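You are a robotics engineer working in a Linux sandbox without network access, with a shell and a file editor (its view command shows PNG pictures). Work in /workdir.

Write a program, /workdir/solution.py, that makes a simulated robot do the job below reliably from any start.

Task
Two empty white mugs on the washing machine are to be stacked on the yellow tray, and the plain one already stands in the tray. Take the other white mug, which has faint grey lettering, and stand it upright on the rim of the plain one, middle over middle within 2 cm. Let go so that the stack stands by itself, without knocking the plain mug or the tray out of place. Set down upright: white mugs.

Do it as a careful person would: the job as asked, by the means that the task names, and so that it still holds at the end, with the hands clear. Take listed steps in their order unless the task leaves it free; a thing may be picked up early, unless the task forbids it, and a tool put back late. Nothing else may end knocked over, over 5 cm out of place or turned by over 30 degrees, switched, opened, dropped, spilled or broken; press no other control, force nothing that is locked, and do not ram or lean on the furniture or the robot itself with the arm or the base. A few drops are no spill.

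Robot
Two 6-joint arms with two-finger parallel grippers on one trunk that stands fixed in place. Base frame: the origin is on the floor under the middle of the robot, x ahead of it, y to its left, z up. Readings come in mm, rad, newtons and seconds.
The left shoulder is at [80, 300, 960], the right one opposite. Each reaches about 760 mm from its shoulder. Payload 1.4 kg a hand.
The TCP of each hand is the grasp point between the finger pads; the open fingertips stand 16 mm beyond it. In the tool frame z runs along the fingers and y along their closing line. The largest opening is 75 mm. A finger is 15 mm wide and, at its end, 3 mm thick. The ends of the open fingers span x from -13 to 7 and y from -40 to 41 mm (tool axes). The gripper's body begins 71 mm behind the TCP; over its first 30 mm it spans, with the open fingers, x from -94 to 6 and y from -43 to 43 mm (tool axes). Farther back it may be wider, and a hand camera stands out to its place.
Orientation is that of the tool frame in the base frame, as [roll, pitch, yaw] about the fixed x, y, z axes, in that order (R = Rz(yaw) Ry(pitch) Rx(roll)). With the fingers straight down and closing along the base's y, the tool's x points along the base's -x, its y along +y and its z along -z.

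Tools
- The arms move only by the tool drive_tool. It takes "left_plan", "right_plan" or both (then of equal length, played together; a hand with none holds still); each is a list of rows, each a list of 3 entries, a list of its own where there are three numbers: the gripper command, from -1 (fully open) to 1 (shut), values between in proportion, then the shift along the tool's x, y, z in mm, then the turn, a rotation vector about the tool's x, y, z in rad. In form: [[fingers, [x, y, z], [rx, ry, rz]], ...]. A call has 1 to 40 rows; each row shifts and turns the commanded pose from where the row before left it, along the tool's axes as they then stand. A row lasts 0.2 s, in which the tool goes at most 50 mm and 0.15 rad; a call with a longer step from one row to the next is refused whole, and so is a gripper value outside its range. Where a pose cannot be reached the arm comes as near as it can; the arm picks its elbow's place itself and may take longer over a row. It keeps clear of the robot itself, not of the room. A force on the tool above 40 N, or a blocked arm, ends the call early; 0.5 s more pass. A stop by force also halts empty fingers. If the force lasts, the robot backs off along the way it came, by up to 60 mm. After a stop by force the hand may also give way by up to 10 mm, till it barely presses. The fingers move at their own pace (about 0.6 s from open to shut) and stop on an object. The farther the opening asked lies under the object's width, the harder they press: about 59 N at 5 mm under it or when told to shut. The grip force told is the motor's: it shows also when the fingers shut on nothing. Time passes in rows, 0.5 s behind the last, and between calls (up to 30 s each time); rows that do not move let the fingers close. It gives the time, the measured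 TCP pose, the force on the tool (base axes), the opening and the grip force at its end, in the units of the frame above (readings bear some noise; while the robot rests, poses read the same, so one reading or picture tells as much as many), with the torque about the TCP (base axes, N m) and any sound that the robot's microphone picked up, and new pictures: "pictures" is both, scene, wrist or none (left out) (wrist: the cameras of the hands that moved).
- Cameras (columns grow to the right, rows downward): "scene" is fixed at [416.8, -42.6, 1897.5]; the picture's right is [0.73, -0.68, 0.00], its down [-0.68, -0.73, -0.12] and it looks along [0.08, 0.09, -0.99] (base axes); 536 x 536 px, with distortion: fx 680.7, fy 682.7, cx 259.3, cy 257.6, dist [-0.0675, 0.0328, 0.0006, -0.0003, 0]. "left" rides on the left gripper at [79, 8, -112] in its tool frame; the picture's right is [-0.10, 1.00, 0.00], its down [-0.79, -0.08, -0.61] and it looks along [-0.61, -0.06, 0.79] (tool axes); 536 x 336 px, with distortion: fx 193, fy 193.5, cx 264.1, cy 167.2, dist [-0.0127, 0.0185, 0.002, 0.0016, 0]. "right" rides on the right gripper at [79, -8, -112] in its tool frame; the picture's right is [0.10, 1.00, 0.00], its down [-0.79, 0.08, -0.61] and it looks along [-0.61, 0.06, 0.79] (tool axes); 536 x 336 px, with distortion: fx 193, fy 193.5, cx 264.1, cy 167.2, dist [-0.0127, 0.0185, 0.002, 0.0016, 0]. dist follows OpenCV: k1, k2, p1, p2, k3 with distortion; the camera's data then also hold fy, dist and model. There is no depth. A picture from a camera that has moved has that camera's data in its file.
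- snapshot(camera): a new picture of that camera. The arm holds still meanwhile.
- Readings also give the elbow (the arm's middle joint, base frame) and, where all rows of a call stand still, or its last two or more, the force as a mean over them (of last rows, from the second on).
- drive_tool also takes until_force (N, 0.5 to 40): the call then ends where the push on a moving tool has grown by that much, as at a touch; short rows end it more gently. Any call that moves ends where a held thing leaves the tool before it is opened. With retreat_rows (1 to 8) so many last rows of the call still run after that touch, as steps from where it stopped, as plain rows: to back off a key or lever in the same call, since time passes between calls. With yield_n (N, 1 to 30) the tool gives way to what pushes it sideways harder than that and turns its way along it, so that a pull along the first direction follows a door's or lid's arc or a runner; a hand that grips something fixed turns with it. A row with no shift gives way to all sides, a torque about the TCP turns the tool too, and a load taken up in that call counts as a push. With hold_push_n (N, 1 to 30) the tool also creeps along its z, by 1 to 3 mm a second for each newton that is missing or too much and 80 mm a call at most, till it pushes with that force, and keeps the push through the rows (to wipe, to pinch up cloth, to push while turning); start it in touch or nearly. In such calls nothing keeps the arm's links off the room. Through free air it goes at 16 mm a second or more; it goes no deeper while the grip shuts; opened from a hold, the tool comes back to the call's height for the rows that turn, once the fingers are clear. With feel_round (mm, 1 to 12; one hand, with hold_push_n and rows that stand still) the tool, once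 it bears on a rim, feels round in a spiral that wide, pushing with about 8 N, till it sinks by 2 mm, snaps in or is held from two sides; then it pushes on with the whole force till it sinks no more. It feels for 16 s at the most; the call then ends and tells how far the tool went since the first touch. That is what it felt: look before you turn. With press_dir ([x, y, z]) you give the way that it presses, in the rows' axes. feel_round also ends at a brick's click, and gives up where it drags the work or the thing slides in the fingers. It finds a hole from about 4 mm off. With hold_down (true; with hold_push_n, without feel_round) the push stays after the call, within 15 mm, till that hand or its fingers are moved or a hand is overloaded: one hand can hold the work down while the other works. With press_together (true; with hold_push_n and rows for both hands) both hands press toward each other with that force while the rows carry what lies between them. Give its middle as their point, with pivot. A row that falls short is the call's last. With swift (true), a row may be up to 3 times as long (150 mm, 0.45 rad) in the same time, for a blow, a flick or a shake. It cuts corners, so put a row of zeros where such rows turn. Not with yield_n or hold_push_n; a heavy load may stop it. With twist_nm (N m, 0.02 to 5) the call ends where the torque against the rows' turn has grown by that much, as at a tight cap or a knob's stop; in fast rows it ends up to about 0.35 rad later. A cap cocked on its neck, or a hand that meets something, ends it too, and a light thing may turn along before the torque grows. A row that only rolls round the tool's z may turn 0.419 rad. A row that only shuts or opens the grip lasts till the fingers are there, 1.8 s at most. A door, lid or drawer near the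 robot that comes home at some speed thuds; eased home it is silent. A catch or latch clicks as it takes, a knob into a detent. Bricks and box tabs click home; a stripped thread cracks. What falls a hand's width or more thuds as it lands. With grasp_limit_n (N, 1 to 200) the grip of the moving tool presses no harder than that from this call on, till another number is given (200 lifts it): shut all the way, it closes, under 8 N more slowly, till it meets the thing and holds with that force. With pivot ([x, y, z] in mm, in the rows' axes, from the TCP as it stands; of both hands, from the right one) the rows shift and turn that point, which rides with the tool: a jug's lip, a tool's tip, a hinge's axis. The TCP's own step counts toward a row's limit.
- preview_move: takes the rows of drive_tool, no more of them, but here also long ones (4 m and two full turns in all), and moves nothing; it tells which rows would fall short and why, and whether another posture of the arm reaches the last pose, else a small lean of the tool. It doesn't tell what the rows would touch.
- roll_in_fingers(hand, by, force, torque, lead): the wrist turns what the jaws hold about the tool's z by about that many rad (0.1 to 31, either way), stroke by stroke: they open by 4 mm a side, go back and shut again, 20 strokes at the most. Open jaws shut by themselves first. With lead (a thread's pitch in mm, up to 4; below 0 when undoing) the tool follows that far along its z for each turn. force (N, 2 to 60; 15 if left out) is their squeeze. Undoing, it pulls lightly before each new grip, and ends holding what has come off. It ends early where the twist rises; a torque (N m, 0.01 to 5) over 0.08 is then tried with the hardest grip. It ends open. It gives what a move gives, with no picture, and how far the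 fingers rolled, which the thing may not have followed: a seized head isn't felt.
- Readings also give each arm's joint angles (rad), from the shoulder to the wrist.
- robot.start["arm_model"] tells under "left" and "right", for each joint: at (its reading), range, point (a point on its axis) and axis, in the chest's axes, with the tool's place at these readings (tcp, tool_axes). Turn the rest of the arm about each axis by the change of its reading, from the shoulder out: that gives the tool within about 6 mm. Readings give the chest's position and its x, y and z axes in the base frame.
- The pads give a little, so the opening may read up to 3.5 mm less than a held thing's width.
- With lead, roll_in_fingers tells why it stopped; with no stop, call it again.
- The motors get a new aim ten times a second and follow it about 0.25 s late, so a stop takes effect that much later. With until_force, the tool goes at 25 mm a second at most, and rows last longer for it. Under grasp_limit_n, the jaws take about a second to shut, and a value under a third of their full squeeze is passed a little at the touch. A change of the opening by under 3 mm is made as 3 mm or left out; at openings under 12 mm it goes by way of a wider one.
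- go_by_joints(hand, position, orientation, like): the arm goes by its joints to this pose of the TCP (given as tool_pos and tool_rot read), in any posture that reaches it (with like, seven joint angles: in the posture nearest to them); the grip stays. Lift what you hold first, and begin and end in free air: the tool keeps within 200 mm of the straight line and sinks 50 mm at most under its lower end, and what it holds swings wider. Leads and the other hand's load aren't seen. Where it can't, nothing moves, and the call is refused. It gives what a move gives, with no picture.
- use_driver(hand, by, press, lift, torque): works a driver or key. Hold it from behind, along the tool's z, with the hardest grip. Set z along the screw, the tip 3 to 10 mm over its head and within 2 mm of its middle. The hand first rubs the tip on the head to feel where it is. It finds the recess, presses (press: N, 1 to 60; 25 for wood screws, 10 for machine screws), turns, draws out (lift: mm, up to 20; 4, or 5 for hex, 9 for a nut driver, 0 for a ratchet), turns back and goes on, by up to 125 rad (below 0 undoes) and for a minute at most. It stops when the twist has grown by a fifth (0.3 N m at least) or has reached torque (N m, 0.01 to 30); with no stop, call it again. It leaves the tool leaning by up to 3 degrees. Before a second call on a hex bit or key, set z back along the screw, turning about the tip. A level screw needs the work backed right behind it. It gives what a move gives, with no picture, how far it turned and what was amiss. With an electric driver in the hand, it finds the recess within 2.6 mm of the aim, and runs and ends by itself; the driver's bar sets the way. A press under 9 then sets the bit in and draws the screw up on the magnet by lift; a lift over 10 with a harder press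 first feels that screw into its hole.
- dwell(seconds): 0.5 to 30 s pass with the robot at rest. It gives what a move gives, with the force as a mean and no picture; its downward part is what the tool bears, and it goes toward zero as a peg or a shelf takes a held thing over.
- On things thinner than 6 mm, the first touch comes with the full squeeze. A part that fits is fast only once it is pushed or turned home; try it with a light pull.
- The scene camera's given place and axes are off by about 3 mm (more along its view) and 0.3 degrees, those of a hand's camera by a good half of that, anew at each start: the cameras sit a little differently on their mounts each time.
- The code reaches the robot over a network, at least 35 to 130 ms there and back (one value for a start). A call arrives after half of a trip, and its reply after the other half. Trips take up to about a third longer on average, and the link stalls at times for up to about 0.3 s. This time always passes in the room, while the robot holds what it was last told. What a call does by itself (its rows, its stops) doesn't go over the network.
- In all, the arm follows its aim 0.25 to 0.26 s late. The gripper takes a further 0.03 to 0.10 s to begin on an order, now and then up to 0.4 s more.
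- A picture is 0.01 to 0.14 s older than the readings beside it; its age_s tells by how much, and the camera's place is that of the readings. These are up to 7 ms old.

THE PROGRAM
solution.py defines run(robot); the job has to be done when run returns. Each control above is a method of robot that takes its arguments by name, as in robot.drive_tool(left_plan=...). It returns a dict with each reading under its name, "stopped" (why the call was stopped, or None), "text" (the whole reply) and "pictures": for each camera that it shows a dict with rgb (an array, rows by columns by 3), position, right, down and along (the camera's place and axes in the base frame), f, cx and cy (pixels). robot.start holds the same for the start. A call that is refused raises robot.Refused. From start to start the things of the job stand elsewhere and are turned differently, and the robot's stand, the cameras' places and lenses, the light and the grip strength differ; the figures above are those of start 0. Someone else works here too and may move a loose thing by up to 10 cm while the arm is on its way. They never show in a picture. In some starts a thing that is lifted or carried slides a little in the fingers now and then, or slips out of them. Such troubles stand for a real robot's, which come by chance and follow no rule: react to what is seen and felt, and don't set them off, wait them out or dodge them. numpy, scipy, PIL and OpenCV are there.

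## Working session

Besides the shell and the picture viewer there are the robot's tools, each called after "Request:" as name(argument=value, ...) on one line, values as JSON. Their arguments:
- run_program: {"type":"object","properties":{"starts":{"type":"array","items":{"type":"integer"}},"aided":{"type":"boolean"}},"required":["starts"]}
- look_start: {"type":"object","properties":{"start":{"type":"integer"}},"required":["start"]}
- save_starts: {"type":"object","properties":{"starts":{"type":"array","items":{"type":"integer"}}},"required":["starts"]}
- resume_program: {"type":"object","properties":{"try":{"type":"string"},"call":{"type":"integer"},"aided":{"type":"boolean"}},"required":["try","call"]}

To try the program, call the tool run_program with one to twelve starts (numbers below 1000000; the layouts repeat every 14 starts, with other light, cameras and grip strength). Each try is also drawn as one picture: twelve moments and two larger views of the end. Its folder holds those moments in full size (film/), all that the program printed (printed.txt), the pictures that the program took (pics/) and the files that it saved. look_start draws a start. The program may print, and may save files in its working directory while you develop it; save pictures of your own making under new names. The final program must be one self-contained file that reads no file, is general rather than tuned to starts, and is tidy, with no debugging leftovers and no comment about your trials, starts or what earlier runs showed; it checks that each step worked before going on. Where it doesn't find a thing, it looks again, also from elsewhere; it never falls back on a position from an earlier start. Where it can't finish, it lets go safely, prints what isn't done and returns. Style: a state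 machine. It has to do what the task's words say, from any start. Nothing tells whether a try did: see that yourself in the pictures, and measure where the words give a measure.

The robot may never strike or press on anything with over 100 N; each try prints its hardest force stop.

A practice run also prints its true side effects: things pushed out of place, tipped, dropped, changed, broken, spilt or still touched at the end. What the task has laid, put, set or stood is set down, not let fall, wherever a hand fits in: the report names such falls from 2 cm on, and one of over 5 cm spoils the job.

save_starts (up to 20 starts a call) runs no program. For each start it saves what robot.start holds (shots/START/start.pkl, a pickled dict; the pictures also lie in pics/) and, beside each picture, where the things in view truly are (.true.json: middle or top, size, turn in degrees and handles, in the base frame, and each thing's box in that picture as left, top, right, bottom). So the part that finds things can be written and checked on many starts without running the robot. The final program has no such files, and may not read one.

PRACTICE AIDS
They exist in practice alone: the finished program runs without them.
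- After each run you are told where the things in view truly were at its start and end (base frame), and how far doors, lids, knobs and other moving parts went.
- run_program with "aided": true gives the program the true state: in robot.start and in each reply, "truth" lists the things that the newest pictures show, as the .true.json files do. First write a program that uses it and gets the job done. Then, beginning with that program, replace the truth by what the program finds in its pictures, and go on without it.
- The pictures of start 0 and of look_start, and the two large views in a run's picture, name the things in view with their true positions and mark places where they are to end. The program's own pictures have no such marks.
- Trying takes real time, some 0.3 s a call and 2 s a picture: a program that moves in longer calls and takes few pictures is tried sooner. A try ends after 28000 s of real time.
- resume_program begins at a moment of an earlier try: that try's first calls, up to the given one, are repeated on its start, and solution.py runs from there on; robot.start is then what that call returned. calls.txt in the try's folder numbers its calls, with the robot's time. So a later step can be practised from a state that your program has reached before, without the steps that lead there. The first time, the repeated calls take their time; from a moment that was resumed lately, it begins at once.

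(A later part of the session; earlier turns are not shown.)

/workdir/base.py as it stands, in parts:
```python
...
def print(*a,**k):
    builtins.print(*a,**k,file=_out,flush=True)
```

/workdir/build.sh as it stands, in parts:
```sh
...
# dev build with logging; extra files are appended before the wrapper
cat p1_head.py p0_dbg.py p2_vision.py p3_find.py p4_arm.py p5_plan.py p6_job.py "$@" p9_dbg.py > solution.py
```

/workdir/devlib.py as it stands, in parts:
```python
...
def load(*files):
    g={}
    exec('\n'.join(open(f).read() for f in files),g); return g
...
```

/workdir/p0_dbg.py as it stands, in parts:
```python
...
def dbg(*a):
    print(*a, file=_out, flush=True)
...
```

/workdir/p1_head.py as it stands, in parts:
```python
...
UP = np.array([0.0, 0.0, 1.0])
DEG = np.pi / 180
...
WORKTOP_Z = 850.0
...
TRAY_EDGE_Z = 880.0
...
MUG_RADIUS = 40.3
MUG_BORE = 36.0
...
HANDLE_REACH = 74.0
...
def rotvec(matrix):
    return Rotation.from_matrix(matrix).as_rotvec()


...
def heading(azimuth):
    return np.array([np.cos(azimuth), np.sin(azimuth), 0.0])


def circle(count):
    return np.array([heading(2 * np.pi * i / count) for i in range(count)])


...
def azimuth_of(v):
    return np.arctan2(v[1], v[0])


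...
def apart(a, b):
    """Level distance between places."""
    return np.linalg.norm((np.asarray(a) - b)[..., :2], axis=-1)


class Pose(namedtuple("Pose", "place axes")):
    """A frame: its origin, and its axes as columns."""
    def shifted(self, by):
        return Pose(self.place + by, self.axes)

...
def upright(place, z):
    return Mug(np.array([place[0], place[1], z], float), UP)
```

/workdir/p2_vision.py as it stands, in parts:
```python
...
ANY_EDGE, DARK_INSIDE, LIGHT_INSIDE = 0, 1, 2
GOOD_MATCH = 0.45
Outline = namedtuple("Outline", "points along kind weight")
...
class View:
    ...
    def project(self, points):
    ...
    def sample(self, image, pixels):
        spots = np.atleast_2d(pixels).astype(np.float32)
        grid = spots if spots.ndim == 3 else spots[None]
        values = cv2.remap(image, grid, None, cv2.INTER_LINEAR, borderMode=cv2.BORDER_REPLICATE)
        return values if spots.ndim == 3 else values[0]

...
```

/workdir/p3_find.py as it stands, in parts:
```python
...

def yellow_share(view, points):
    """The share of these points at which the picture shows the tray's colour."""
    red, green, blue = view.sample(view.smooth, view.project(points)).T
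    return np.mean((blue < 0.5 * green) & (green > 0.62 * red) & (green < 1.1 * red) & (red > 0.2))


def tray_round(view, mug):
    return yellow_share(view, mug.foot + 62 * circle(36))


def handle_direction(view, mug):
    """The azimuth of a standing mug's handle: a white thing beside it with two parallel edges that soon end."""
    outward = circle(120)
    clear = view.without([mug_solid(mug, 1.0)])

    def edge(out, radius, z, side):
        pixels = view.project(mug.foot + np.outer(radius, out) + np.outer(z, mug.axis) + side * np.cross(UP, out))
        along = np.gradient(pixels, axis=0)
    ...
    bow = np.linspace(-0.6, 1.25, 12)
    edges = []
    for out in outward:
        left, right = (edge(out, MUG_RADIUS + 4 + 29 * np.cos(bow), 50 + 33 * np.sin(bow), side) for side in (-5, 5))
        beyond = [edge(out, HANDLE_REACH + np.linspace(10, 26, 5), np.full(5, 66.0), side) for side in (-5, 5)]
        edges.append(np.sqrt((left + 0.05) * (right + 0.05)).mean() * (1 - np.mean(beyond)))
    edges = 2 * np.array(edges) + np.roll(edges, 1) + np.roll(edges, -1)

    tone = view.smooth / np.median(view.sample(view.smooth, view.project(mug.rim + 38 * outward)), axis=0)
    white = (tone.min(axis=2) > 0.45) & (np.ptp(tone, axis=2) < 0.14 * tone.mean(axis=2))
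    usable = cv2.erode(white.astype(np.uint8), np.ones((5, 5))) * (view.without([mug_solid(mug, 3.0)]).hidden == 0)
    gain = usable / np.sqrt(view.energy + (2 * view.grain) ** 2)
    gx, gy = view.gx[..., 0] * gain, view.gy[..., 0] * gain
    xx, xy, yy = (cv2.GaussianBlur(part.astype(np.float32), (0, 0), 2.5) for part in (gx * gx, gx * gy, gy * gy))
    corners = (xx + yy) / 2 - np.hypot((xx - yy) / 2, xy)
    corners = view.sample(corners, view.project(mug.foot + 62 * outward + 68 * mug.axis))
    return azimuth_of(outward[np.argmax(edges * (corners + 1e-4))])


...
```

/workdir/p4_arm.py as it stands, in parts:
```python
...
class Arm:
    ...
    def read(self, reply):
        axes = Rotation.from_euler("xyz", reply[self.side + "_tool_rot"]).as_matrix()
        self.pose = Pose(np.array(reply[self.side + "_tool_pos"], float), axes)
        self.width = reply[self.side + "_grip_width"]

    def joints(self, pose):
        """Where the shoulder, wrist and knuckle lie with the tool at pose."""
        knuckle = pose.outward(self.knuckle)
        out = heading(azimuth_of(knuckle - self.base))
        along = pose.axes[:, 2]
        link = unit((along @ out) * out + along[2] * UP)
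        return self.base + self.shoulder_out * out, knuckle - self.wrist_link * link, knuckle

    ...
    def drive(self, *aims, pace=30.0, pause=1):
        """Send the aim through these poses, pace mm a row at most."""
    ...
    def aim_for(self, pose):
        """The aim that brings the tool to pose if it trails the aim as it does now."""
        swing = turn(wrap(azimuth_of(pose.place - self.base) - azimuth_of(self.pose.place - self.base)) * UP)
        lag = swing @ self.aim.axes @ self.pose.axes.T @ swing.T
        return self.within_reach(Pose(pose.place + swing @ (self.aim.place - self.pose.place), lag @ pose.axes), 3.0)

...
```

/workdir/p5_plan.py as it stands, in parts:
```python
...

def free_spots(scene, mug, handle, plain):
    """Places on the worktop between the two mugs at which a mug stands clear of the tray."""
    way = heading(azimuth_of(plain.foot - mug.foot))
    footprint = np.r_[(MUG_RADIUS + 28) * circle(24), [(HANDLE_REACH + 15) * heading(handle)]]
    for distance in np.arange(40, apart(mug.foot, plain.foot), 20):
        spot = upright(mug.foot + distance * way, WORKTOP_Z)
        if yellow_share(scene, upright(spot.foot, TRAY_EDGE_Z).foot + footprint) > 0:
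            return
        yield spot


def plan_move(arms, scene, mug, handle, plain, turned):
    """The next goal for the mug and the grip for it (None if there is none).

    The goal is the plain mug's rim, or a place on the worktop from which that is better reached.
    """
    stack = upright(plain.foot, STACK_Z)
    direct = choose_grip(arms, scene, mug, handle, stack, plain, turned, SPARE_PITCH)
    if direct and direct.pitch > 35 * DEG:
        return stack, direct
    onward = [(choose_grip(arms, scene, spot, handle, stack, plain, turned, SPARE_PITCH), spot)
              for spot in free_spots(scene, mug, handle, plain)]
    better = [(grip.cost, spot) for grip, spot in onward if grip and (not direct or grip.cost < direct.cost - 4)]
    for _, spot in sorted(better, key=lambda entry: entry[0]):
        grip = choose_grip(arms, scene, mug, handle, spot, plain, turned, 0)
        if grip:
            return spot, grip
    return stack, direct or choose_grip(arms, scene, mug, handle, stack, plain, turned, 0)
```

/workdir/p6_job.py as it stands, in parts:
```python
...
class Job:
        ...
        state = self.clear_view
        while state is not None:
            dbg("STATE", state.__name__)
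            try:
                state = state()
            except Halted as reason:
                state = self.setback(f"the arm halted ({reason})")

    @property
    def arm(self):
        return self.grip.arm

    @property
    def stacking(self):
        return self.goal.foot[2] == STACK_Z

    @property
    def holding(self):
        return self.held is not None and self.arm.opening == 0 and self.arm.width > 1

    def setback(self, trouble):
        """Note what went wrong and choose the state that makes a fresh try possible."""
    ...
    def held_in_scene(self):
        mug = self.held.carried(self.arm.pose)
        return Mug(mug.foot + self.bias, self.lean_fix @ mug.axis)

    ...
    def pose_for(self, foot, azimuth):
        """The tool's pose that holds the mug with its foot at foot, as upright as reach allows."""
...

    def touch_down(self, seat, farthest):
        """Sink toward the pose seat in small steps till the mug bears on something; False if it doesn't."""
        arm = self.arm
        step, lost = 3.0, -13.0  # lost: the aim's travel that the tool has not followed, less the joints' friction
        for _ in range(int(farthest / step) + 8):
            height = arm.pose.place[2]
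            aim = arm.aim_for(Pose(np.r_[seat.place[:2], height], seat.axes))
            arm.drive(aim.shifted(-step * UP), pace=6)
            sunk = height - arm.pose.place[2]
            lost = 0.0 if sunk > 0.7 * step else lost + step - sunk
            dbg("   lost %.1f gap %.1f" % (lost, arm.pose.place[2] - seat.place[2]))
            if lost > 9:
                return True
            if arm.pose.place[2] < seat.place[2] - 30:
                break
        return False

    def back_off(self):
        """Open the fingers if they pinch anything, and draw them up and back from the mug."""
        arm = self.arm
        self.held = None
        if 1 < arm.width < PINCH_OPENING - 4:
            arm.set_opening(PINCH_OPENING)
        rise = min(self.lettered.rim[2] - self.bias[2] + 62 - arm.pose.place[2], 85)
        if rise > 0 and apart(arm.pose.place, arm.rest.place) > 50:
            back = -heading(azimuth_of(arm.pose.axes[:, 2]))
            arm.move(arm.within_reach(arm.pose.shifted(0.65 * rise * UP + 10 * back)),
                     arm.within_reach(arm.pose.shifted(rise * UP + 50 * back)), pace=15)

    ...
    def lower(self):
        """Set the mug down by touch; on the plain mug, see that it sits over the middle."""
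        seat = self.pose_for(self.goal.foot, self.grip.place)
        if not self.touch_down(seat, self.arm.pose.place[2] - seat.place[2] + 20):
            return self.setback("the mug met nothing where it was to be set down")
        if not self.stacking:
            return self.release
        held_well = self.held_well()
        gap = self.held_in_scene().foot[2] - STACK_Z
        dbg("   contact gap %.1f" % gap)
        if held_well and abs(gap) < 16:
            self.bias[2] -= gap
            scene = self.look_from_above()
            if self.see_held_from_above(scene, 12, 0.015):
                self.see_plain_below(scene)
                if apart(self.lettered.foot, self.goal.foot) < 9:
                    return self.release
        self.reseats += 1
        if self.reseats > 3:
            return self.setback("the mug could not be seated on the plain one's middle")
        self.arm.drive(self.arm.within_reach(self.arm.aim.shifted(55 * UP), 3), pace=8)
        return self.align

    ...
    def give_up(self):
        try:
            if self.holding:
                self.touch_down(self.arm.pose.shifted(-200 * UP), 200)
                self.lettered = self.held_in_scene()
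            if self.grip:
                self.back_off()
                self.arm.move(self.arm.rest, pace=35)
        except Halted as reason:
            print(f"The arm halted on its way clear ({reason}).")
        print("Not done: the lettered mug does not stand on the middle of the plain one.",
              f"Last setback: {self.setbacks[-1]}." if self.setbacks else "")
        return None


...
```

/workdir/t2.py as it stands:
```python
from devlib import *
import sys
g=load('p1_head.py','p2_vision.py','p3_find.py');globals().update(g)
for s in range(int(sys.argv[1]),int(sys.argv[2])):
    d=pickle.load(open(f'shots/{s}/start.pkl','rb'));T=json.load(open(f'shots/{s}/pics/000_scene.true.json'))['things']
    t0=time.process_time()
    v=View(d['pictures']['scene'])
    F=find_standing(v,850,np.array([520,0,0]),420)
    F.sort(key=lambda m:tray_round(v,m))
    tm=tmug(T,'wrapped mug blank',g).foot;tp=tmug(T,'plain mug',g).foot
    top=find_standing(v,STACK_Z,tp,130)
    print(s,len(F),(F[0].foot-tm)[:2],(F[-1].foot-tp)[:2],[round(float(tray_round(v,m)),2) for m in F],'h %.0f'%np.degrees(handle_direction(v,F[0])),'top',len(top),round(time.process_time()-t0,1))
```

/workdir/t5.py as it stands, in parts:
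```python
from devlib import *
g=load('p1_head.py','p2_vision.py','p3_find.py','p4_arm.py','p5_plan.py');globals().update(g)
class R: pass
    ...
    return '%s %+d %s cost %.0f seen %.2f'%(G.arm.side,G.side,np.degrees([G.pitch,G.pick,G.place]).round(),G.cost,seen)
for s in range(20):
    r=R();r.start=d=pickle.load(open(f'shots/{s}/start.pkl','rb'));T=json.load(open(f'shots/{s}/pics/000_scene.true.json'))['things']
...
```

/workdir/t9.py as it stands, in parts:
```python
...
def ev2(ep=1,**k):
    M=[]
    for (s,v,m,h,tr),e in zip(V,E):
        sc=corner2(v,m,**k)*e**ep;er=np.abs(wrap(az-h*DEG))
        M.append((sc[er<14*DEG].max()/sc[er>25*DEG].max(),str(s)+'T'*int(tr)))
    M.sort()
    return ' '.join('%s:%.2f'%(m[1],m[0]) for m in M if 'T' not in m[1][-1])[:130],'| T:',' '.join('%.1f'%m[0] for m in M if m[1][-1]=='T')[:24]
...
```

```bash
cd /workdir; python3 -c "
from t9 import *
for k in [dict(er=3,ep=2),dict(er=3,ep=2,sig=3),dict(er=3,ep=3,sig=3)]: print(k,*ev2(**k))"
python3 - <<'E'
s=open('p3_find.py').read()
s=s.replace('''def yellow_share(view, points):
    """The share of these points at which the picture shows the tray's colour."""
    red, green, blue = view.sample(view.smooth, view.project(points)).T
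    return np.mean((blue < 0.5 * green) & (green > 0.62 * red) & (green < 1.1 * red) & (red > 0.2))


def tray_round(view, mug):
    return yellow_share(view, mug.foot + 62 * circle(36))
''','''def tray_round(view, mug):
    """The share of a ring about the mug's foot that has the tray's colour."""
    red, green, blue = view.sample(view.smooth, view.project(mug.foot + 62 * circle(36))).T
    return np.mean((blue < 0.5 * green) & (green > 0.62 * red) & (green < 1.1 * red) & (red > 0.2))


def tone_against(view, mug):
    """The picture's colours, with the white of the mug's rim as 1."""
    rim = mug.rim + 0.5 * (MUG_RADIUS + MUG_BORE) * circle(36)
    return view.smooth / np.median(view.sample(view.smooth, view.project(rim)), axis=0)
''')
s=s.replace("    tone = view.smooth / np.median(view.sample(view.smooth, view.project(mug.rim + 38 * outward)), axis=0)\n","    tone = tone_against(view, mug)\n")
s=s.replace("np.ones((5, 5))","np.ones((3, 3))").replace("(0, 0), 2.5)","(0, 0), 3.0)").replace("np.argmax(edges * (corners + 1e-4))","np.argmax(edges ** 2 * (corners + 1e-4))")
open('p3_find.py','w').write(s)
s=open('p5_plan.py').read()
a=s.index('def free_spots');b=s.index('def plan_move')
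s=s[:a]+'''def free_spots(scene, mug, handle, plain):
    """Places on bare worktop to which the mug can go on a straight way toward the tray's middle or near side."""
    tone = tone_against(scene, mug)
    footprint = np.r_[(MUG_RADIUS + 26) * circle(24), (HANDLE_REACH + 12) * heading(handle) + 10 * circle(4)]
    for toward in (plain.foot, plain.foot - np.array([80.0, 0, 0])):
        for distance in np.arange(40, apart(mug.foot, toward), 20):
            spot = upright(mug.foot + distance * heading(azimuth_of(toward - mug.foot)), WORKTOP_Z)
            points = np.r_[spot.foot + footprint, spot.foot + footprint[:24] + (TRAY_EDGE_Z - WORKTOP_Z) * UP]
            colours = scene.sample(tone, scene.project(points))
            if np.any(np.ptp(colours, axis=1) > 0.3 * colours.mean(axis=1) + 0.05):
                break
            yield spot


'''+s[b:]
open('p5_plan.py','w').write(s)
s=open('p4_arm.py').read()
s=s.replace('''    def joints(self, pose):''','''    @property
    def droop(self):
        """By how much the hand points lower than it is aimed: this grows with its load."""
        return rotvec(self.pose.axes @ self.aim.axes.T) @ heading(azimuth_of(self.pose.place - self.base) + np.pi / 2)

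    def joints(self, pose):''')
open('p4_arm.py','w').write(s)
s=open('p6_job.py').read()
a=s.index('    def touch_down');b=s.index('    def back_off')
s=s[:a]+'''    def touch_down(self, seat):
        """Sink in small steps toward the pose seat till the mug bears on something; False if it doesn't.

        The mug bears when the tool no longer follows its aim and the hand droops less than while it sank.
        """
        arm = self.arm
        step, friction = 3.0, 13.0
        lost, hanging = -friction, arm.droop - DEG
        for _ in range(int((arm.pose.place[2] - seat.place[2] + 70) / step)):
            height = arm.pose.place[2]
            arm.drive(arm.aim_for(Pose(np.r_[seat.place[:2], height], seat.axes)).shifted(-step * UP), pace=6)
            sunk = height - arm.pose.place[2]
            lost += step - sunk
            if sunk > 0.7 * step:
                lost, hanging = 0.0, arm.droop
            dbg("   lost %.1f gap %.1f" % (lost, arm.pose.place[2] - seat.place[2]))
            if lost > 19 or (lost > 9 and arm.droop < hanging - 1.2 * DEG):
                return True
            if arm.pose.place[2] < seat.place[2] - 30:
                break
        return False

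'''+s[b:]
s=s.replace('''        seat = self.pose_for(self.goal.foot, self.grip.place)
        if not self.touch_down(seat, self.arm.pose.place[2] - seat.place[2] + 20):''','''        if not self.touch_down(self.pose_for(self.goal.foot, self.grip.place)):''')
s=s.replace("self.touch_down(self.arm.pose.shifted(-200 * UP), 200)","self.touch_down(self.arm.pose.shifted((WORKTOP_Z - self.held_in_scene().foot[2]) * UP))")
open('p6_job.py','w').write(s)
s=open('p2_vision.py').read()
s=s.replace("GOOD_MATCH = 0.45","GOOD_MATCH = 0.42")
open('p2_vision.py','w').write(s)
E
sed -i 's/range(20)/range(40)/' t5.py; python3 t5.py | grep -- '->\|None'; python3 t2.py 0 40 | awk '{print $2,$(NF-3),$(NF-1)}' | sort | uniq -c; ./build.sh
cat > mt.py <<'E'
import sys,re,glob,collections,numpy as np
M=collections.defaultdict(list)
for d in sorted(sum([glob.glob('runs/%s*'%a) for a in sys.argv[1:]],[])):
    for l in open(d+'/out.txt'):
        if l.startswith('STATE'): st=l.split()[1]
        if l.startswith('   pic'): n=l.split()[1]
        if l.startswith('   fit'): M[l.split()[1]].append((float(l.split()[-3]),l.split()[-1],d[5:].replace('_start','/')+':'+n+st[:4]))
for k,v in M.items(): print(k,len(v),'median',np.median([x[0] for x in v]),' '.join('%.2f(%s)%s'%x for x in sorted(v)[:10]))
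E
python3 mt.py 009
```

```text
{'er': 3, 'ep': 2} 7:2.32 1:2.47 27:3.26 13:3.37 009_start1:0:3.38 009_start1:13:3.51 009_start1:2:3.52 24:3.74 009_start5:23:3.79 31:3.99 007_start2 | T: 174.0 284.7 310.7 474.0 
{'er': 3, 'ep': 2, 'sig': 3} 1:2.08 7:3.00 009_start1:13:3.17 009_start5:23:3.24 009_start1:0:3.25 31:3.26 009_start1:2:3.63 24:3.66 27:3.71 13:3.81 007_start2 | T: 70.7 184.4 229.7 325.2 3
{'er': 3, 'ep': 3, 'sig': 3} 1:2.61 009_start5:23:3.23 31:3.57 7:4.11 009_start1:2:4.39 009_start1:13:4.44 13:5.44 24:5.74 009_start1:0:6.19 27:6.85 10:7.49 00 | T: 59.9 335.0 361.8 480.9 5
1 [ 467. -225.] [ 477.8 -125.6  850. ] right -1 [56.  5. 18.] cost -56 seen 0.56 2.2 -> [500.  80. 951.] left +1 [ 50. -22. -22.] cost -48 seen 0.66
2 [ 545. -200.] [495.4 -69.1 850. ] right -1 [56.  7. 33.] cost -54 seen 0.53 2.4 -> [500. 130. 951.] left +1 [ 50.  -6. -16.] cost -48 seen 0.66
6 [ 518. -192.] [511.3 -72.2 850. ] right -1 [56.  8. 22.] cost -56 seen 0.64 2.4 -> [500. 130. 951.] left +1 [ 50. -16. -26.] cost -48 seen 0.56
15 [ 467. -225.] [ 477.8 -125.6  850. ] right -1 [56.  5. 18.] cost -45 seen 0.37 2.2 -> [500.  80. 951.] left +1 [ 50. -22. -22.] cost -48 seen 0.55
16 [ 545. -200.] [495.4 -69.1 850. ] right -1 [56.  7. 13.] cost -50 seen 0.46 2.6 -> [500. 130. 951.] left +1 [ 56. -16.   4.] cost -43 seen 0.39
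20 [ 518. -192.] [477.2 -58.1 850. ] right -1 [56.  8. 25.] cost -46 seen 0.39 2.8 -> [500. 130. 951.] left +1 [56. -6.  4.] cost -52 seen 0.56
29 [ 467. -225.] [ 477.8 -125.6  850. ] right -1 [56.  5. 18.] cost -53 seen 0.50 2.1 -> [500.  80. 951.] left +1 [ 50. -22. -22.] cost -42 seen 0.45
30 [ 545. -200.] [495.4 -69.1 850. ] right -1 [56. 17. 43.] cost -52 seen 0.52 2.5 -> [500. 130. 951.] left +1 [ 50.  -6. -16.] cost -48 seen 0.68
34 [ 518. -192.] [511.3 -72.2 850. ] right -1 [56.  8. 22.] cost -54 seen 0.51 2.4 -> [500. 130. 951.] left +1 [ 50. -16. -16.] cost -42 seen 0.44
      1 2 -3 0
      3 2 -6 0
     22 2 0 0
     14 2 3 0
hand 81 median 0.55 0.10(0.97)009/4:2stra 0.14(0.84)009/5:2stra 0.28(0.88)009/5:2stra 0.29(1.00)009/1:1appr 0.45(1.00)009/4:2stra 0.46(0.89)009/3:6lift 0.48(0.75)009/5:10alig 0.48(0.84)009/5:8pinc 0.49(0.75)009/5:9lift 0.49(0.89)009/3:12lowe
above 19 median 0.72 0.58(0.48)009/3:13lowe 0.60(0.66)009/0:11alig 0.62(0.62)009/5:36lowe 0.62(0.66)009/0:13lowe 0.64(0.75)009/1:26lowe 0.67(0.50)009/4:16lowe 0.67(0.74)009/0:9alig 0.68(0.50)009/3:11alig 0.71(0.49)009/4:14alig 0.72(0.46)009/4:12alig
below 20 median 0.77 0.74(0.19)009/3:11alig 0.74(0.21)009/3:13lowe 0.74(0.25)009/3:14insp 0.75(0.19)009/0:9alig 0.75(0.23)009/3:9alig 0.76(0.20)009/0:11alig 0.76(0.24)009/4:17insp 0.77(0.23)009/0:13lowe 0.77(0.23)009/0:14insp 0.77(0.24)009/4:16lowe
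top 5 median 0.77 0.69(1.00)009/1:27insp 0.72(1.00)009/5:37insp 0.77(1.00)009/4:17insp 0.79(1.00)009/3:14insp 0.80(1.00)009/0:14insp
```

Request:
run_program(starts=[2,6,7,8,9,10,11,12,13], aided=true)

```text
start 2: the program ran to its end; ended at 113 s after 90 calls; force stops 0; side effects: none; picture: runs/010_start2/film.png
truly, at the start (base frame, mm): wrapped mug blank middle [562.0, -200.0, 898.0], turned 90.0 degrees; plain mug middle [517.0, 130.0, 902.0], turned 90.0 degrees; washing machine soap drawer middle [417.0, 236.0, 770.0], slid to 0.0 (shut 0.0, open 200.0); washing machine start button middle [334.0, -205.0, 760.0], slid to -0.0 (shut 0.0, open 2.0); finished work tray middle [500.0, 130.0, 865.0], turned -180.0 degrees; tumble dryer start button middle [314.0, 435.0, 760.0], slid to -0.0 (shut 0.0, open 2.0); washing machine power button middle [334.0, -100.0, 760.0], slid to -0.0 (shut 0.0, open 2.0); washing machine program dial middle [326.0, 55.0, 776.0], turned to -0.0 degrees (shut 0.0, open 315.0); fabric softener middle [710.0, 170.0, 981.0], turned -100.0 degrees; lint roller middle [470.0, 600.0, 876.0], turned 100.0 degrees; laundry detergent middle [690.0, -70.0, 991.0], turned -90.0 degrees; lid middle [710.0, 170.0, 1098.0], turned -100.0 degrees; lid middle [690.0, -70.0, 1116.0], turned -90.0 degrees
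truly, at the end (base frame, mm): wrapped mug blank middle [516.0, 136.0, 999.0], turned 113.0 degrees; plain mug middle [517.0, 130.0, 902.0], turned 90.0 degrees; tumble dryer start button middle [314.0, 435.0, 760.0], slid to -0.0 (shut 0.0, open 2.0); washing machine soap drawer middle [417.0, 236.0, 770.0], slid to 0.0 (shut 0.0, open 200.0); washing machine start button middle [334.0, -205.0, 760.0], slid to -0.0 (shut 0.0, open 2.0); finished work tray middle [500.0, 130.0, 865.0], turned -180.0 degrees; washing machine power button middle [334.0, -100.0, 760.0], slid to -0.0 (shut 0.0, open 2.0); washing machine program dial middle [326.0, 55.0, 776.0], turned to -0.0 degrees (shut 0.0, open 315.0); lint roller middle [470.0, 600.0, 876.0], turned 100.0 degrees; fabric softener middle [710.0, 170.0, 981.0], turned -100.0 degrees; lid middle [710.0, 170.0, 1098.0], turned -100.0 degrees
truly, parts that move: washing machine soap drawer slides from 0 (shut) to 200 (open) mm: 0 at the start, 0 to 0 on the way, 0 at the end; washing machine start button slides from 0 (shut) to 2 (open) mm: -0 at the start, -0 to -0 on the way, -0 at the end; tumble dryer start button slides from 0 (shut) to 2 (open) mm: -0 at the start, -0 to -0 on the way, -0 at the end; washing machine power button slides from 0 (shut) to 2 (open) mm: -0 at the start, -0 to -0 on the way, -0 at the end; washing machine program dial turns from 0 (shut) to 315 (open) degrees: -0 at the start, -0 to -0 on the way, -0 at the end
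Setback: the mug moved as the fingers came down
Done: the mug stands on the plain one, 1 mm from its middle.

start 6: the program ran to its end; ended at 56 s after 41 calls; force stops 0; side effects: none; picture: runs/010_start6/film.png
truly, at the start (base frame, mm): wrapped mug blank middle [535.0, -192.0, 898.0], turned 90.0 degrees; plain mug middle [517.0, 130.0, 902.0], turned 90.0 degrees; washing machine soap drawer middle [417.0, 236.0, 770.0], slid to 0.0 (shut 0.0, open 200.0); washing machine start button middle [334.0, -205.0, 760.0], slid to -0.0 (shut 0.0, open 2.0); finished work tray middle [500.0, 130.0, 865.0], turned -180.0 degrees; tumble dryer start button middle [314.0, 435.0, 760.0], slid to -0.0 (shut 0.0, open 2.0); washing machine power button middle [334.0, -100.0, 760.0], slid to -0.0 (shut 0.0, open 2.0); washing machine program dial middle [326.0, 55.0, 776.0], turned to -0.0 degrees (shut 0.0, open 315.0); lint roller middle [470.0, 600.0, 876.0], turned 100.0 degrees; fabric softener middle [710.0, 170.0, 981.0], turned -100.0 degrees; laundry detergent middle [690.0, -70.0, 991.0], turned -90.0 degrees; lid middle [710.0, 170.0, 1098.0], turned -100.0 degrees; lid middle [690.0, -70.0, 1116.0], turned -90.0 degrees
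truly, at the end (base frame, mm): wrapped mug blank middle [520.0, 138.0, 999.0], turned 116.0 degrees; plain mug middle [517.0, 130.0, 902.0], turned 90.0 degrees; washing machine start button middle [334.0, -205.0, 760.0], slid to -0.0 (shut 0.0, open 2.0); washing machine soap drawer middle [417.0, 236.0, 770.0], slid to 0.0 (shut 0.0, open 200.0); finished work tray middle [500.0, 130.0, 865.0], turned -180.0 degrees; washing machine power button middle [334.0, -100.0, 760.0], slid to -0.0 (shut 0.0, open 2.0); washing machine program dial middle [326.0, 55.0, 776.0], turned to -0.0 degrees (shut 0.0, open 315.0); lint roller middle [470.0, 600.0, 876.0], turned 100.0 degrees; fabric softener middle [710.0, 170.0, 981.0], turned -100.0 degrees; lid middle [710.0, 170.0, 1098.0], turned -100.0 degrees
truly, parts that move: washing machine soap drawer slides from 0 (shut) to 200 (open) mm: 0 at the start, 0 to 0 on the way, 0 at the end; washing machine start button slides from 0 (shut) to 2 (open) mm: -0 at the start, -0 to -0 on the way, -0 at the end; tumble dryer start button slides from 0 (shut) to 2 (open) mm: -0 at the start, -0 to -0 on the way, -0 at the end; washing machine power button slides from 0 (shut) to 2 (open) mm: -0 at the start, -0 to -0 on the way, -0 at the end; washing machine program dial turns from 0 (shut) to 315 (open) degrees: -0 at the start, -0 to -0 on the way, -0 at the end
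Setback: the mug is no longer where it was seen
Done: the mug stands on the plain one, 5 mm from its middle.

start 7: the program ran to its end; ended at 46 s after 36 calls; force stops 0; side effects: none; picture: runs/010_start7/film.png
truly, at the start (base frame, mm): wrapped mug blank middle [380.0, -169.0, 898.0], turned 90.0 degrees; plain mug middle [517.0, 80.0, 902.0], turned 90.0 degrees; washing machine start button middle [334.0, -255.0, 760.0], slid to -0.0 (shut 0.0, open 2.0); washing machine soap drawer middle [417.0, 186.0, 770.0], slid to 0.0 (shut 0.0, open 200.0); washing machine power button middle [334.0, -150.0, 760.0], slid to -0.0 (shut 0.0, open 2.0); finished work tray middle [500.0, 80.0, 865.0], turned -180.0 degrees; lint roller middle [470.0, 550.0, 876.0], turned 100.0 degrees; washing machine program dial middle [326.0, 5.0, 776.0], turned to -0.0 degrees (shut 0.0, open 315.0); laundry detergent middle [690.0, -120.0, 991.0], turned -90.0 degrees; fabric softener middle [710.0, 120.0, 981.0], turned -100.0 degrees; lid middle [690.0, -120.0, 1116.0], turned -90.0 degrees; lid middle [710.0, 120.0, 1098.0], turned -100.0 degrees
truly, at the end (base frame, mm): wrapped mug blank middle [515.0, 80.0, 999.0], turned 94.0 degrees; plain mug middle [517.0, 80.0, 902.0], turned 90.0 degrees; tumble dryer start button middle [314.0, 385.0, 760.0], slid to -0.0 (shut 0.0, open 2.0); washing machine start button middle [334.0, -255.0, 760.0], slid to -0.0 (shut 0.0, open 2.0); washing machine soap drawer middle [417.0, 186.0, 770.0], slid to 0.0 (shut 0.0, open 200.0); washing machine power button middle [334.0, -150.0, 760.0], slid to -0.0 (shut 0.0, open 2.0); finished work tray middle [500.0, 80.0, 865.0], turned -180.0 degrees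; washing machine program dial middle [326.0, 5.0, 776.0], turned to -0.0 degrees (shut 0.0, open 315.0); laundry detergent middle [690.0, -120.0, 991.0], turned -90.0 degrees; lid middle [690.0, -120.0, 1116.0], turned -90.0 degrees
truly, parts that move: washing machine start button slides from 0 (shut) to 2 (open) mm: -0 at the start, -0 to -0 on the way, -0 at the end; washing machine soap drawer slides from 0 (shut) to 200 (open) mm: 0 at the start, 0 to 0 on the way, 0 at the end; washing machine power button slides from 0 (shut) to 2 (open) mm: -0 at the start, -0 to -0 on the way, -0 at the end; washing machine program dial turns from 0 (shut) to 315 (open) degrees: -0 at the start, -0 to -0 on the way, -0 at the end; tumble dryer start button slides from 0 (shut) to 2 (open) mm: -0 at the start, -0 to -0 on the way, -0 at the end; tumble dryer power button slides from 0 (shut) to 2 (open) mm: -0 at the start, -0 to -0 on the way, -0 at the end
Done: the mug stands on the plain one, 2 mm from its middle.

start 8: the program ran to its end; ended at 148 s after 89 calls; force stops 1, the hardest at 40 N; side effects: none; picture: runs/010_start8/film.png
truly, at the start (base frame, mm): wrapped mug blank middle [546.0, -137.0, 898.0], turned 90.0 degrees; plain mug middle [567.0, 80.0, 902.0], turned 90.0 degrees; washing machine start button middle [384.0, -255.0, 760.0], slid to -0.0 (shut 0.0, open 2.0); tumble dryer start button middle [364.0, 385.0, 760.0], slid to -0.0 (shut 0.0, open 2.0); washing machine soap drawer middle [467.0, 186.0, 770.0], slid to 0.0 (shut 0.0, open 200.0); washing machine power button middle [384.0, -150.0, 760.0], slid to -0.0 (shut 0.0, open 2.0); tumble dryer power button middle [364.0, 490.0, 760.0], slid to -0.0 (shut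 0.0, open 2.0); finished work tray middle [550.0, 80.0, 865.0], turned -180.0 degrees; lint roller middle [520.0, 550.0, 876.0], turned 100.0 degrees; washing machine program dial middle [376.0, 5.0, 776.0], turned to -0.0 degrees (shut 0.0, open 315.0); laundry detergent middle [740.0, -120.0, 991.0], turned -90.0 degrees; fabric softener middle [760.0, 120.0, 981.0], turned -100.0 degrees
truly, at the end (base frame, mm): wrapped mug blank middle [527.0, -113.0, 898.0], turned 119.0 degrees; plain mug middle [567.0, 80.0, 902.0], turned 90.0 degrees; washing machine start button middle [384.0, -255.0, 760.0], slid to -0.0 (shut 0.0, open 2.0); washing machine power button middle [384.0, -150.0, 760.0], slid to -0.0 (shut 0.0, open 2.0); washing machine soap drawer middle [467.0, 186.0, 770.0], slid to 0.0 (shut 0.0, open 200.0); lint roller middle [520.0, 550.0, 876.0], turned 100.0 degrees; finished work tray middle [550.0, 80.0, 865.0], turned -180.0 degrees; washing machine program dial middle [376.0, 5.0, 776.0], turned to -0.0 degrees (shut 0.0, open 315.0)
truly, parts that move: washing machine start button slides from 0 (shut) to 2 (open) mm: -0 at the start, -0 to -0 on the way, -0 at the end; tumble dryer start button slides from 0 (shut) to 2 (open) mm: -0 at the start, -0 to -0 on the way, -0 at the end; washing machine soap drawer slides from 0 (shut) to 200 (open) mm: 0 at the start, 0 to 0 on the way, 0 at the end; washing machine power button slides from 0 (shut) to 2 (open) mm: -0 at the start, -0 to -0 on the way, -0 at the end; tumble dryer power button slides from 0 (shut) to 2 (open) mm: -0 at the start, -0 to -0 on the way, -0 at the end; washing machine program dial turns from 0 (shut) to 315 (open) degrees: -0 at the start, -0 to -0 on the way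, -0 at the end
Setback: the fingers did not come to lie about the mug's wall
Setback: the mug slid too far in the fingers as it was lifted
Setback: the arm halted (stopped in row 1 (left hand): the force on the tool passed its limit at 40 N (the readings are from after the stop); the commanded pose is now the measured one)
Setback: the arm halted (stopped in row 8 (left hand): the held thing left the tool; the commanded pose is now the measured one)
Setback: the mug is no longer where it was seen
Setback: the mug is no longer where it was seen
Setback: the mug is no longer where it was seen
Setback: the mug is no longer where it was seen
Setback: the mug is no longer where it was seen
Not done: the lettered mug does not stand on the middle of the plain one. Last setback: the mug is no longer where it was seen.

start 9: the program ran to its end; ended at 69 s after 52 calls; force stops 0; side effects: none; picture: runs/010_start9/film.png
truly, at the start (base frame, mm): wrapped mug blank middle [542.0, -67.0, 898.0], turned 90.0 degrees; plain mug middle [517.0, 130.0, 902.0], turned 90.0 degrees; washing machine soap drawer middle [417.0, 236.0, 770.0], slid to 0.0 (shut 0.0, open 200.0); washing machine start button middle [334.0, -205.0, 760.0], slid to -0.0 (shut 0.0, open 2.0); finished work tray middle [500.0, 130.0, 865.0], turned -180.0 degrees; washing machine power button middle [334.0, -100.0, 760.0], slid to -0.0 (shut 0.0, open 2.0); washing machine program dial middle [326.0, 55.0, 776.0], turned to -0.0 degrees (shut 0.0, open 315.0); lint roller middle [470.0, 600.0, 876.0], turned 100.0 degrees; fabric softener middle [710.0, 170.0, 981.0], turned -100.0 degrees; laundry detergent middle [690.0, -70.0, 991.0], turned -90.0 degrees; lid middle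 [710.0, 170.0, 1098.0], turned -100.0 degrees; lid middle [690.0, -70.0, 1116.0], turned -90.0 degrees
truly, at the end (base frame, mm): wrapped mug blank middle [515.0, 125.0, 999.0], turned 74.0 degrees; plain mug middle [517.0, 130.0, 902.0], turned 90.0 degrees; washing machine start button middle [334.0, -205.0, 760.0], slid to -0.0 (shut 0.0, open 2.0); washing machine soap drawer middle [417.0, 236.0, 770.0], slid to 0.0 (shut 0.0, open 200.0); finished work tray middle [500.0, 130.0, 865.0], turned -180.0 degrees; washing machine power button middle [334.0, -100.0, 760.0], slid to -0.0 (shut 0.0, open 2.0); washing machine program dial middle [326.0, 55.0, 776.0], turned to -0.0 degrees (shut 0.0, open 315.0); fabric softener middle [710.0, 170.0, 981.0], turned -100.0 degrees; lid middle [710.0, 170.0, 1098.0], turned -100.0 degrees
truly, parts that move: washing machine soap drawer slides from 0 (shut) to 200 (open) mm: 0 at the start, 0 to 0 on the way, 0 at the end; washing machine start button slides from 0 (shut) to 2 (open) mm: -0 at the start, -0 to -0 on the way, -0 at the end; washing machine power button slides from 0 (shut) to 2 (open) mm: -0 at the start, -0 to -0 on the way, -0 at the end; washing machine program dial turns from 0 (shut) to 315 (open) degrees: -0 at the start, -0 to -0 on the way, -0 at the end; tumble dryer start button slides from 0 (shut) to 2 (open) mm: -0 at the start, -0 to -0 on the way, -0 at the end
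Setback: the mug is no longer where it was seen
Done: the mug stands on the plain one, 1 mm from its middle.

start 10: the program ran to its end; ended at 45 s after 38 calls; force stops 0; side effects: none; picture: runs/010_start10/film.png
truly, at the start (base frame, mm): wrapped mug blank middle [465.0, -190.0, 898.0], turned 91.0 degrees; plain mug middle [567.0, 80.0, 902.0], turned 90.0 degrees; washing machine start button middle [384.0, -255.0, 760.0], slid to -0.0 (shut 0.0, open 2.0); tumble dryer start button middle [364.0, 385.0, 760.0], slid to -0.0 (shut 0.0, open 2.0); washing machine soap drawer middle [467.0, 186.0, 770.0], slid to 0.0 (shut 0.0, open 200.0); washing machine power button middle [384.0, -150.0, 760.0], slid to -0.0 (shut 0.0, open 2.0); tumble dryer power button middle [364.0, 490.0, 760.0], slid to -0.0 (shut 0.0, open 2.0); finished work tray middle [550.0, 80.0, 865.0], turned -180.0 degrees; lint roller middle [520.0, 550.0, 876.0], turned 100.0 degrees; washing machine program dial middle [376.0, 5.0, 776.0], turned to -0.0 degrees (shut 0.0, open 315.0); laundry detergent middle [740.0, -120.0, 991.0], turned -90.0 degrees; fabric softener middle [760.0, 120.0, 981.0], turned -100.0 degrees
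truly, at the end (base frame, mm): wrapped mug blank middle [566.0, 87.0, 999.0], turned 106.0 degrees; plain mug middle [567.0, 80.0, 902.0], turned 90.0 degrees; washing machine start button middle [384.0, -255.0, 760.0], slid to -0.0 (shut 0.0, open 2.0); washing machine power button middle [384.0, -150.0, 760.0], slid to -0.0 (shut 0.0, open 2.0); washing machine soap drawer middle [467.0, 186.0, 770.0], slid to 0.0 (shut 0.0, open 200.0); finished work tray middle [550.0, 80.0, 865.0], turned 180.0 degrees; washing machine program dial middle [376.0, 5.0, 776.0], turned to -0.0 degrees (shut 0.0, open 315.0)
truly, parts that move: washing machine start button slides from 0 (shut) to 2 (open) mm: -0 at the start, -0 to -0 on the way, -0 at the end; tumble dryer start button slides from 0 (shut) to 2 (open) mm: -0 at the start, -0 to -0 on the way, -0 at the end; washing machine soap drawer slides from 0 (shut) to 200 (open) mm: 0 at the start, 0 to 0 on the way, 0 at the end; washing machine power button slides from 0 (shut) to 2 (open) mm: -0 at the start, -0 to -0 on the way, -0 at the end; tumble dryer power button slides from 0 (shut) to 2 (open) mm: -0 at the start, -0 to -0 on the way, -0 at the end; washing machine program dial turns from 0 (shut) to 315 (open) degrees: -0 at the start, -0 to -0 on the way, -0 at the end
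Done: the mug stands on the plain one, 2 mm from its middle.

start 11: the program ran to its end; ended at 45 s after 40 calls; force stops 0; side effects: none; picture: runs/010_start11/film.png
truly, at the start (base frame, mm): wrapped mug blank middle [572.0, -87.0, 898.0], turned 90.0 degrees; plain mug middle [617.0, 180.0, 902.0], turned 90.0 degrees; washing machine soap drawer middle [517.0, 286.0, 770.0], slid to 0.0 (shut 0.0, open 200.0); washing machine start button middle [434.0, -155.0, 760.0], slid to -0.0 (shut 0.0, open 2.0); tumble dryer start button middle [414.0, 485.0, 760.0], slid to -0.0 (shut 0.0, open 2.0); washing machine program dial middle [426.0, 105.0, 776.0], turned to -0.0 degrees (shut 0.0, open 315.0); finished work tray middle [600.0, 180.0, 865.0], turned -180.0 degrees; washing machine power button middle [434.0, -50.0, 760.0], slid to -0.0 (shut 0.0, open 2.0); tumble dryer power button middle [414.0, 590.0, 760.0], slid to -0.0 (shut 0.0, open 2.0); lint roller middle [570.0, 650.0, 876.0], turned 100.0 degrees; fabric softener middle [810.0, 220.0, 981.0], turned -100.0 degrees
truly, at the end (base frame, mm): wrapped mug blank middle [615.0, 183.0, 999.0], turned 109.0 degrees; plain mug middle [617.0, 180.0, 902.0], turned 90.0 degrees; washing machine soap drawer middle [517.0, 286.0, 770.0], slid to 0.0 (shut 0.0, open 200.0); washing machine start button middle [434.0, -155.0, 760.0], slid to -0.0 (shut 0.0, open 2.0); washing machine program dial middle [426.0, 105.0, 776.0], turned to -0.0 degrees (shut 0.0, open 315.0); finished work tray middle [600.0, 180.0, 865.0], turned -180.0 degrees; tumble dryer power button middle [414.0, 590.0, 760.0], slid to -0.0 (shut 0.0, open 2.0); washing machine power button middle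 [434.0, -50.0, 760.0], slid to -0.0 (shut 0.0, open 2.0)
truly, parts that move: washing machine soap drawer slides from 0 (shut) to 200 (open) mm: 0 at the start, 0 to 0 on the way, 0 at the end; washing machine start button slides from 0 (shut) to 2 (open) mm: -0 at the start, -0 to -0 on the way, -0 at the end; tumble dryer start button slides from 0 (shut) to 2 (open) mm: -0 at the start, -0 to -0 on the way, -0 at the end; washing machine program dial turns from 0 (shut) to 315 (open) degrees: -0 at the start, -0 to -0 on the way, -0 at the end; washing machine power button slides from 0 (shut) to 2 (open) mm: -0 at the start, -0 to -0 on the way, -0 at the end; tumble dryer power button slides from 0 (shut) to 2 (open) mm: -0 at the start, -0 to -0 on the way, -0 at the end
Done: the mug stands on the plain one, 3 mm from its middle.

start 12: the program ran to its end; ended at 67 s after 51 calls; force stops 0; side effects: none; picture: runs/010_start12/film.png
truly, at the start (base frame, mm): wrapped mug blank middle [508.0, -48.0, 898.0], turned 90.0 degrees; plain mug middle [517.0, 130.0, 902.0], turned 90.0 degrees; washing machine soap drawer middle [417.0, 236.0, 770.0], slid to 0.0 (shut 0.0, open 200.0); washing machine start button middle [334.0, -205.0, 760.0], slid to -0.0 (shut 0.0, open 2.0); finished work tray middle [500.0, 130.0, 865.0], turned -180.0 degrees; tumble dryer start button middle [314.0, 435.0, 760.0], slid to -0.0 (shut 0.0, open 2.0); washing machine power button middle [334.0, -100.0, 760.0], slid to -0.0 (shut 0.0, open 2.0); washing machine program dial middle [326.0, 55.0, 776.0], turned to -0.0 degrees (shut 0.0, open 315.0); lint roller middle [470.0, 600.0, 876.0], turned 100.0 degrees; fabric softener middle [710.0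, 170.0, 981.0], turned -100.0 degrees; laundry detergent middle [690.0, -70.0, 991.0], turned -90.0 degrees; lid middle [710.0, 170.0, 1098.0], turned -100.0 degrees; lid middle [690.0, -70.0, 1116.0], turned -90.0 degrees
truly, at the end (base frame, mm): wrapped mug blank middle [518.0, 134.0, 999.0], turned 109.0 degrees; plain mug middle [517.0, 130.0, 902.0], turned 90.0 degrees; washing machine soap drawer middle [417.0, 236.0, 770.0], slid to 0.0 (shut 0.0, open 200.0); washing machine start button middle [334.0, -205.0, 760.0], slid to -0.0 (shut 0.0, open 2.0); finished work tray middle [500.0, 130.0, 865.0], turned -180.0 degrees; washing machine power button middle [334.0, -100.0, 760.0], slid to -0.0 (shut 0.0, open 2.0); washing machine program dial middle [326.0, 55.0, 776.0], turned to -0.0 degrees (shut 0.0, open 315.0); fabric softener middle [710.0, 170.0, 981.0], turned -100.0 degrees; lid middle [710.0, 170.0, 1098.0], turned -100.0 degrees
truly, parts that move: washing machine soap drawer slides from 0 (shut) to 200 (open) mm: 0 at the start, 0 to 0 on the way, 0 at the end; washing machine start button slides from 0 (shut) to 2 (open) mm: -0 at the start, -0 to -0 on the way, -0 at the end; tumble dryer start button slides from 0 (shut) to 2 (open) mm: -0 at the start, -0 to -0 on the way, -0 at the end; washing machine power button slides from 0 (shut) to 2 (open) mm: -0 at the start, -0 to -0 on the way, -0 at the end; washing machine program dial turns from 0 (shut) to 315 (open) degrees: -0 at the start, -0 to -0 on the way, -0 at the end
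Setback: the mug is no longer where it was seen
Done: the mug stands on the plain one, 2 mm from its middle.

start 13: the program ran to its end; ended at 54 s after 47 calls; force stops 0; side effects: none; picture: runs/010_start13/film.png
truly, at the start (base frame, mm): wrapped mug blank middle [419.0, -178.0, 898.0], turned 90.0 degrees; plain mug middle [517.0, 80.0, 902.0], turned 90.0 degrees; washing machine start button middle [334.0, -255.0, 760.0], slid to -0.0 (shut 0.0, open 2.0); washing machine soap drawer middle [417.0, 186.0, 770.0], slid to 0.0 (shut 0.0, open 200.0); washing machine power button middle [334.0, -150.0, 760.0], slid to -0.0 (shut 0.0, open 2.0); finished work tray middle [500.0, 80.0, 865.0], turned -180.0 degrees; lint roller middle [470.0, 550.0, 876.0], turned 100.0 degrees; washing machine program dial middle [326.0, 5.0, 776.0], turned to -0.0 degrees (shut 0.0, open 315.0); laundry detergent middle [690.0, -120.0, 991.0], turned -90.0 degrees; fabric softener middle [710.0, 120.0, 981.0], turned -100.0 degrees; lid middle [690.0, -120.0, 1116.0], turned -90.0 degrees; lid middle [710.0, 120.0, 1098.0], turned -100.0 degrees
truly, at the end (base frame, mm): wrapped mug blank middle [517.0, 86.0, 999.0], turned 109.0 degrees; plain mug middle [517.0, 80.0, 902.0], turned 90.0 degrees; washing machine start button middle [334.0, -255.0, 760.0], slid to -0.0 (shut 0.0, open 2.0); washing machine power button middle [334.0, -150.0, 760.0], slid to -0.0 (shut 0.0, open 2.0); washing machine soap drawer middle [417.0, 186.0, 770.0], slid to 0.0 (shut 0.0, open 200.0); finished work tray middle [500.0, 80.0, 865.0], turned -180.0 degrees; washing machine program dial middle [326.0, 5.0, 776.0], turned to -0.0 degrees (shut 0.0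, open 315.0); laundry detergent middle [690.0, -120.0, 991.0], turned -90.0 degrees
truly, parts that move: washing machine start button slides from 0 (shut) to 2 (open) mm: -0 at the start, -0 to -0 on the way, -0 at the end; washing machine soap drawer slides from 0 (shut) to 200 (open) mm: 0 at the start, 0 to 0 on the way, 0 at the end; washing machine power button slides from 0 (shut) to 2 (open) mm: -0 at the start, -0 to -0 on the way, -0 at the end; washing machine program dial turns from 0 (shut) to 315 (open) degrees: -0 at the start, -0 to -0 on the way, -0 at the end
Done: the mug stands on the plain one, 1 mm from its middle.
```

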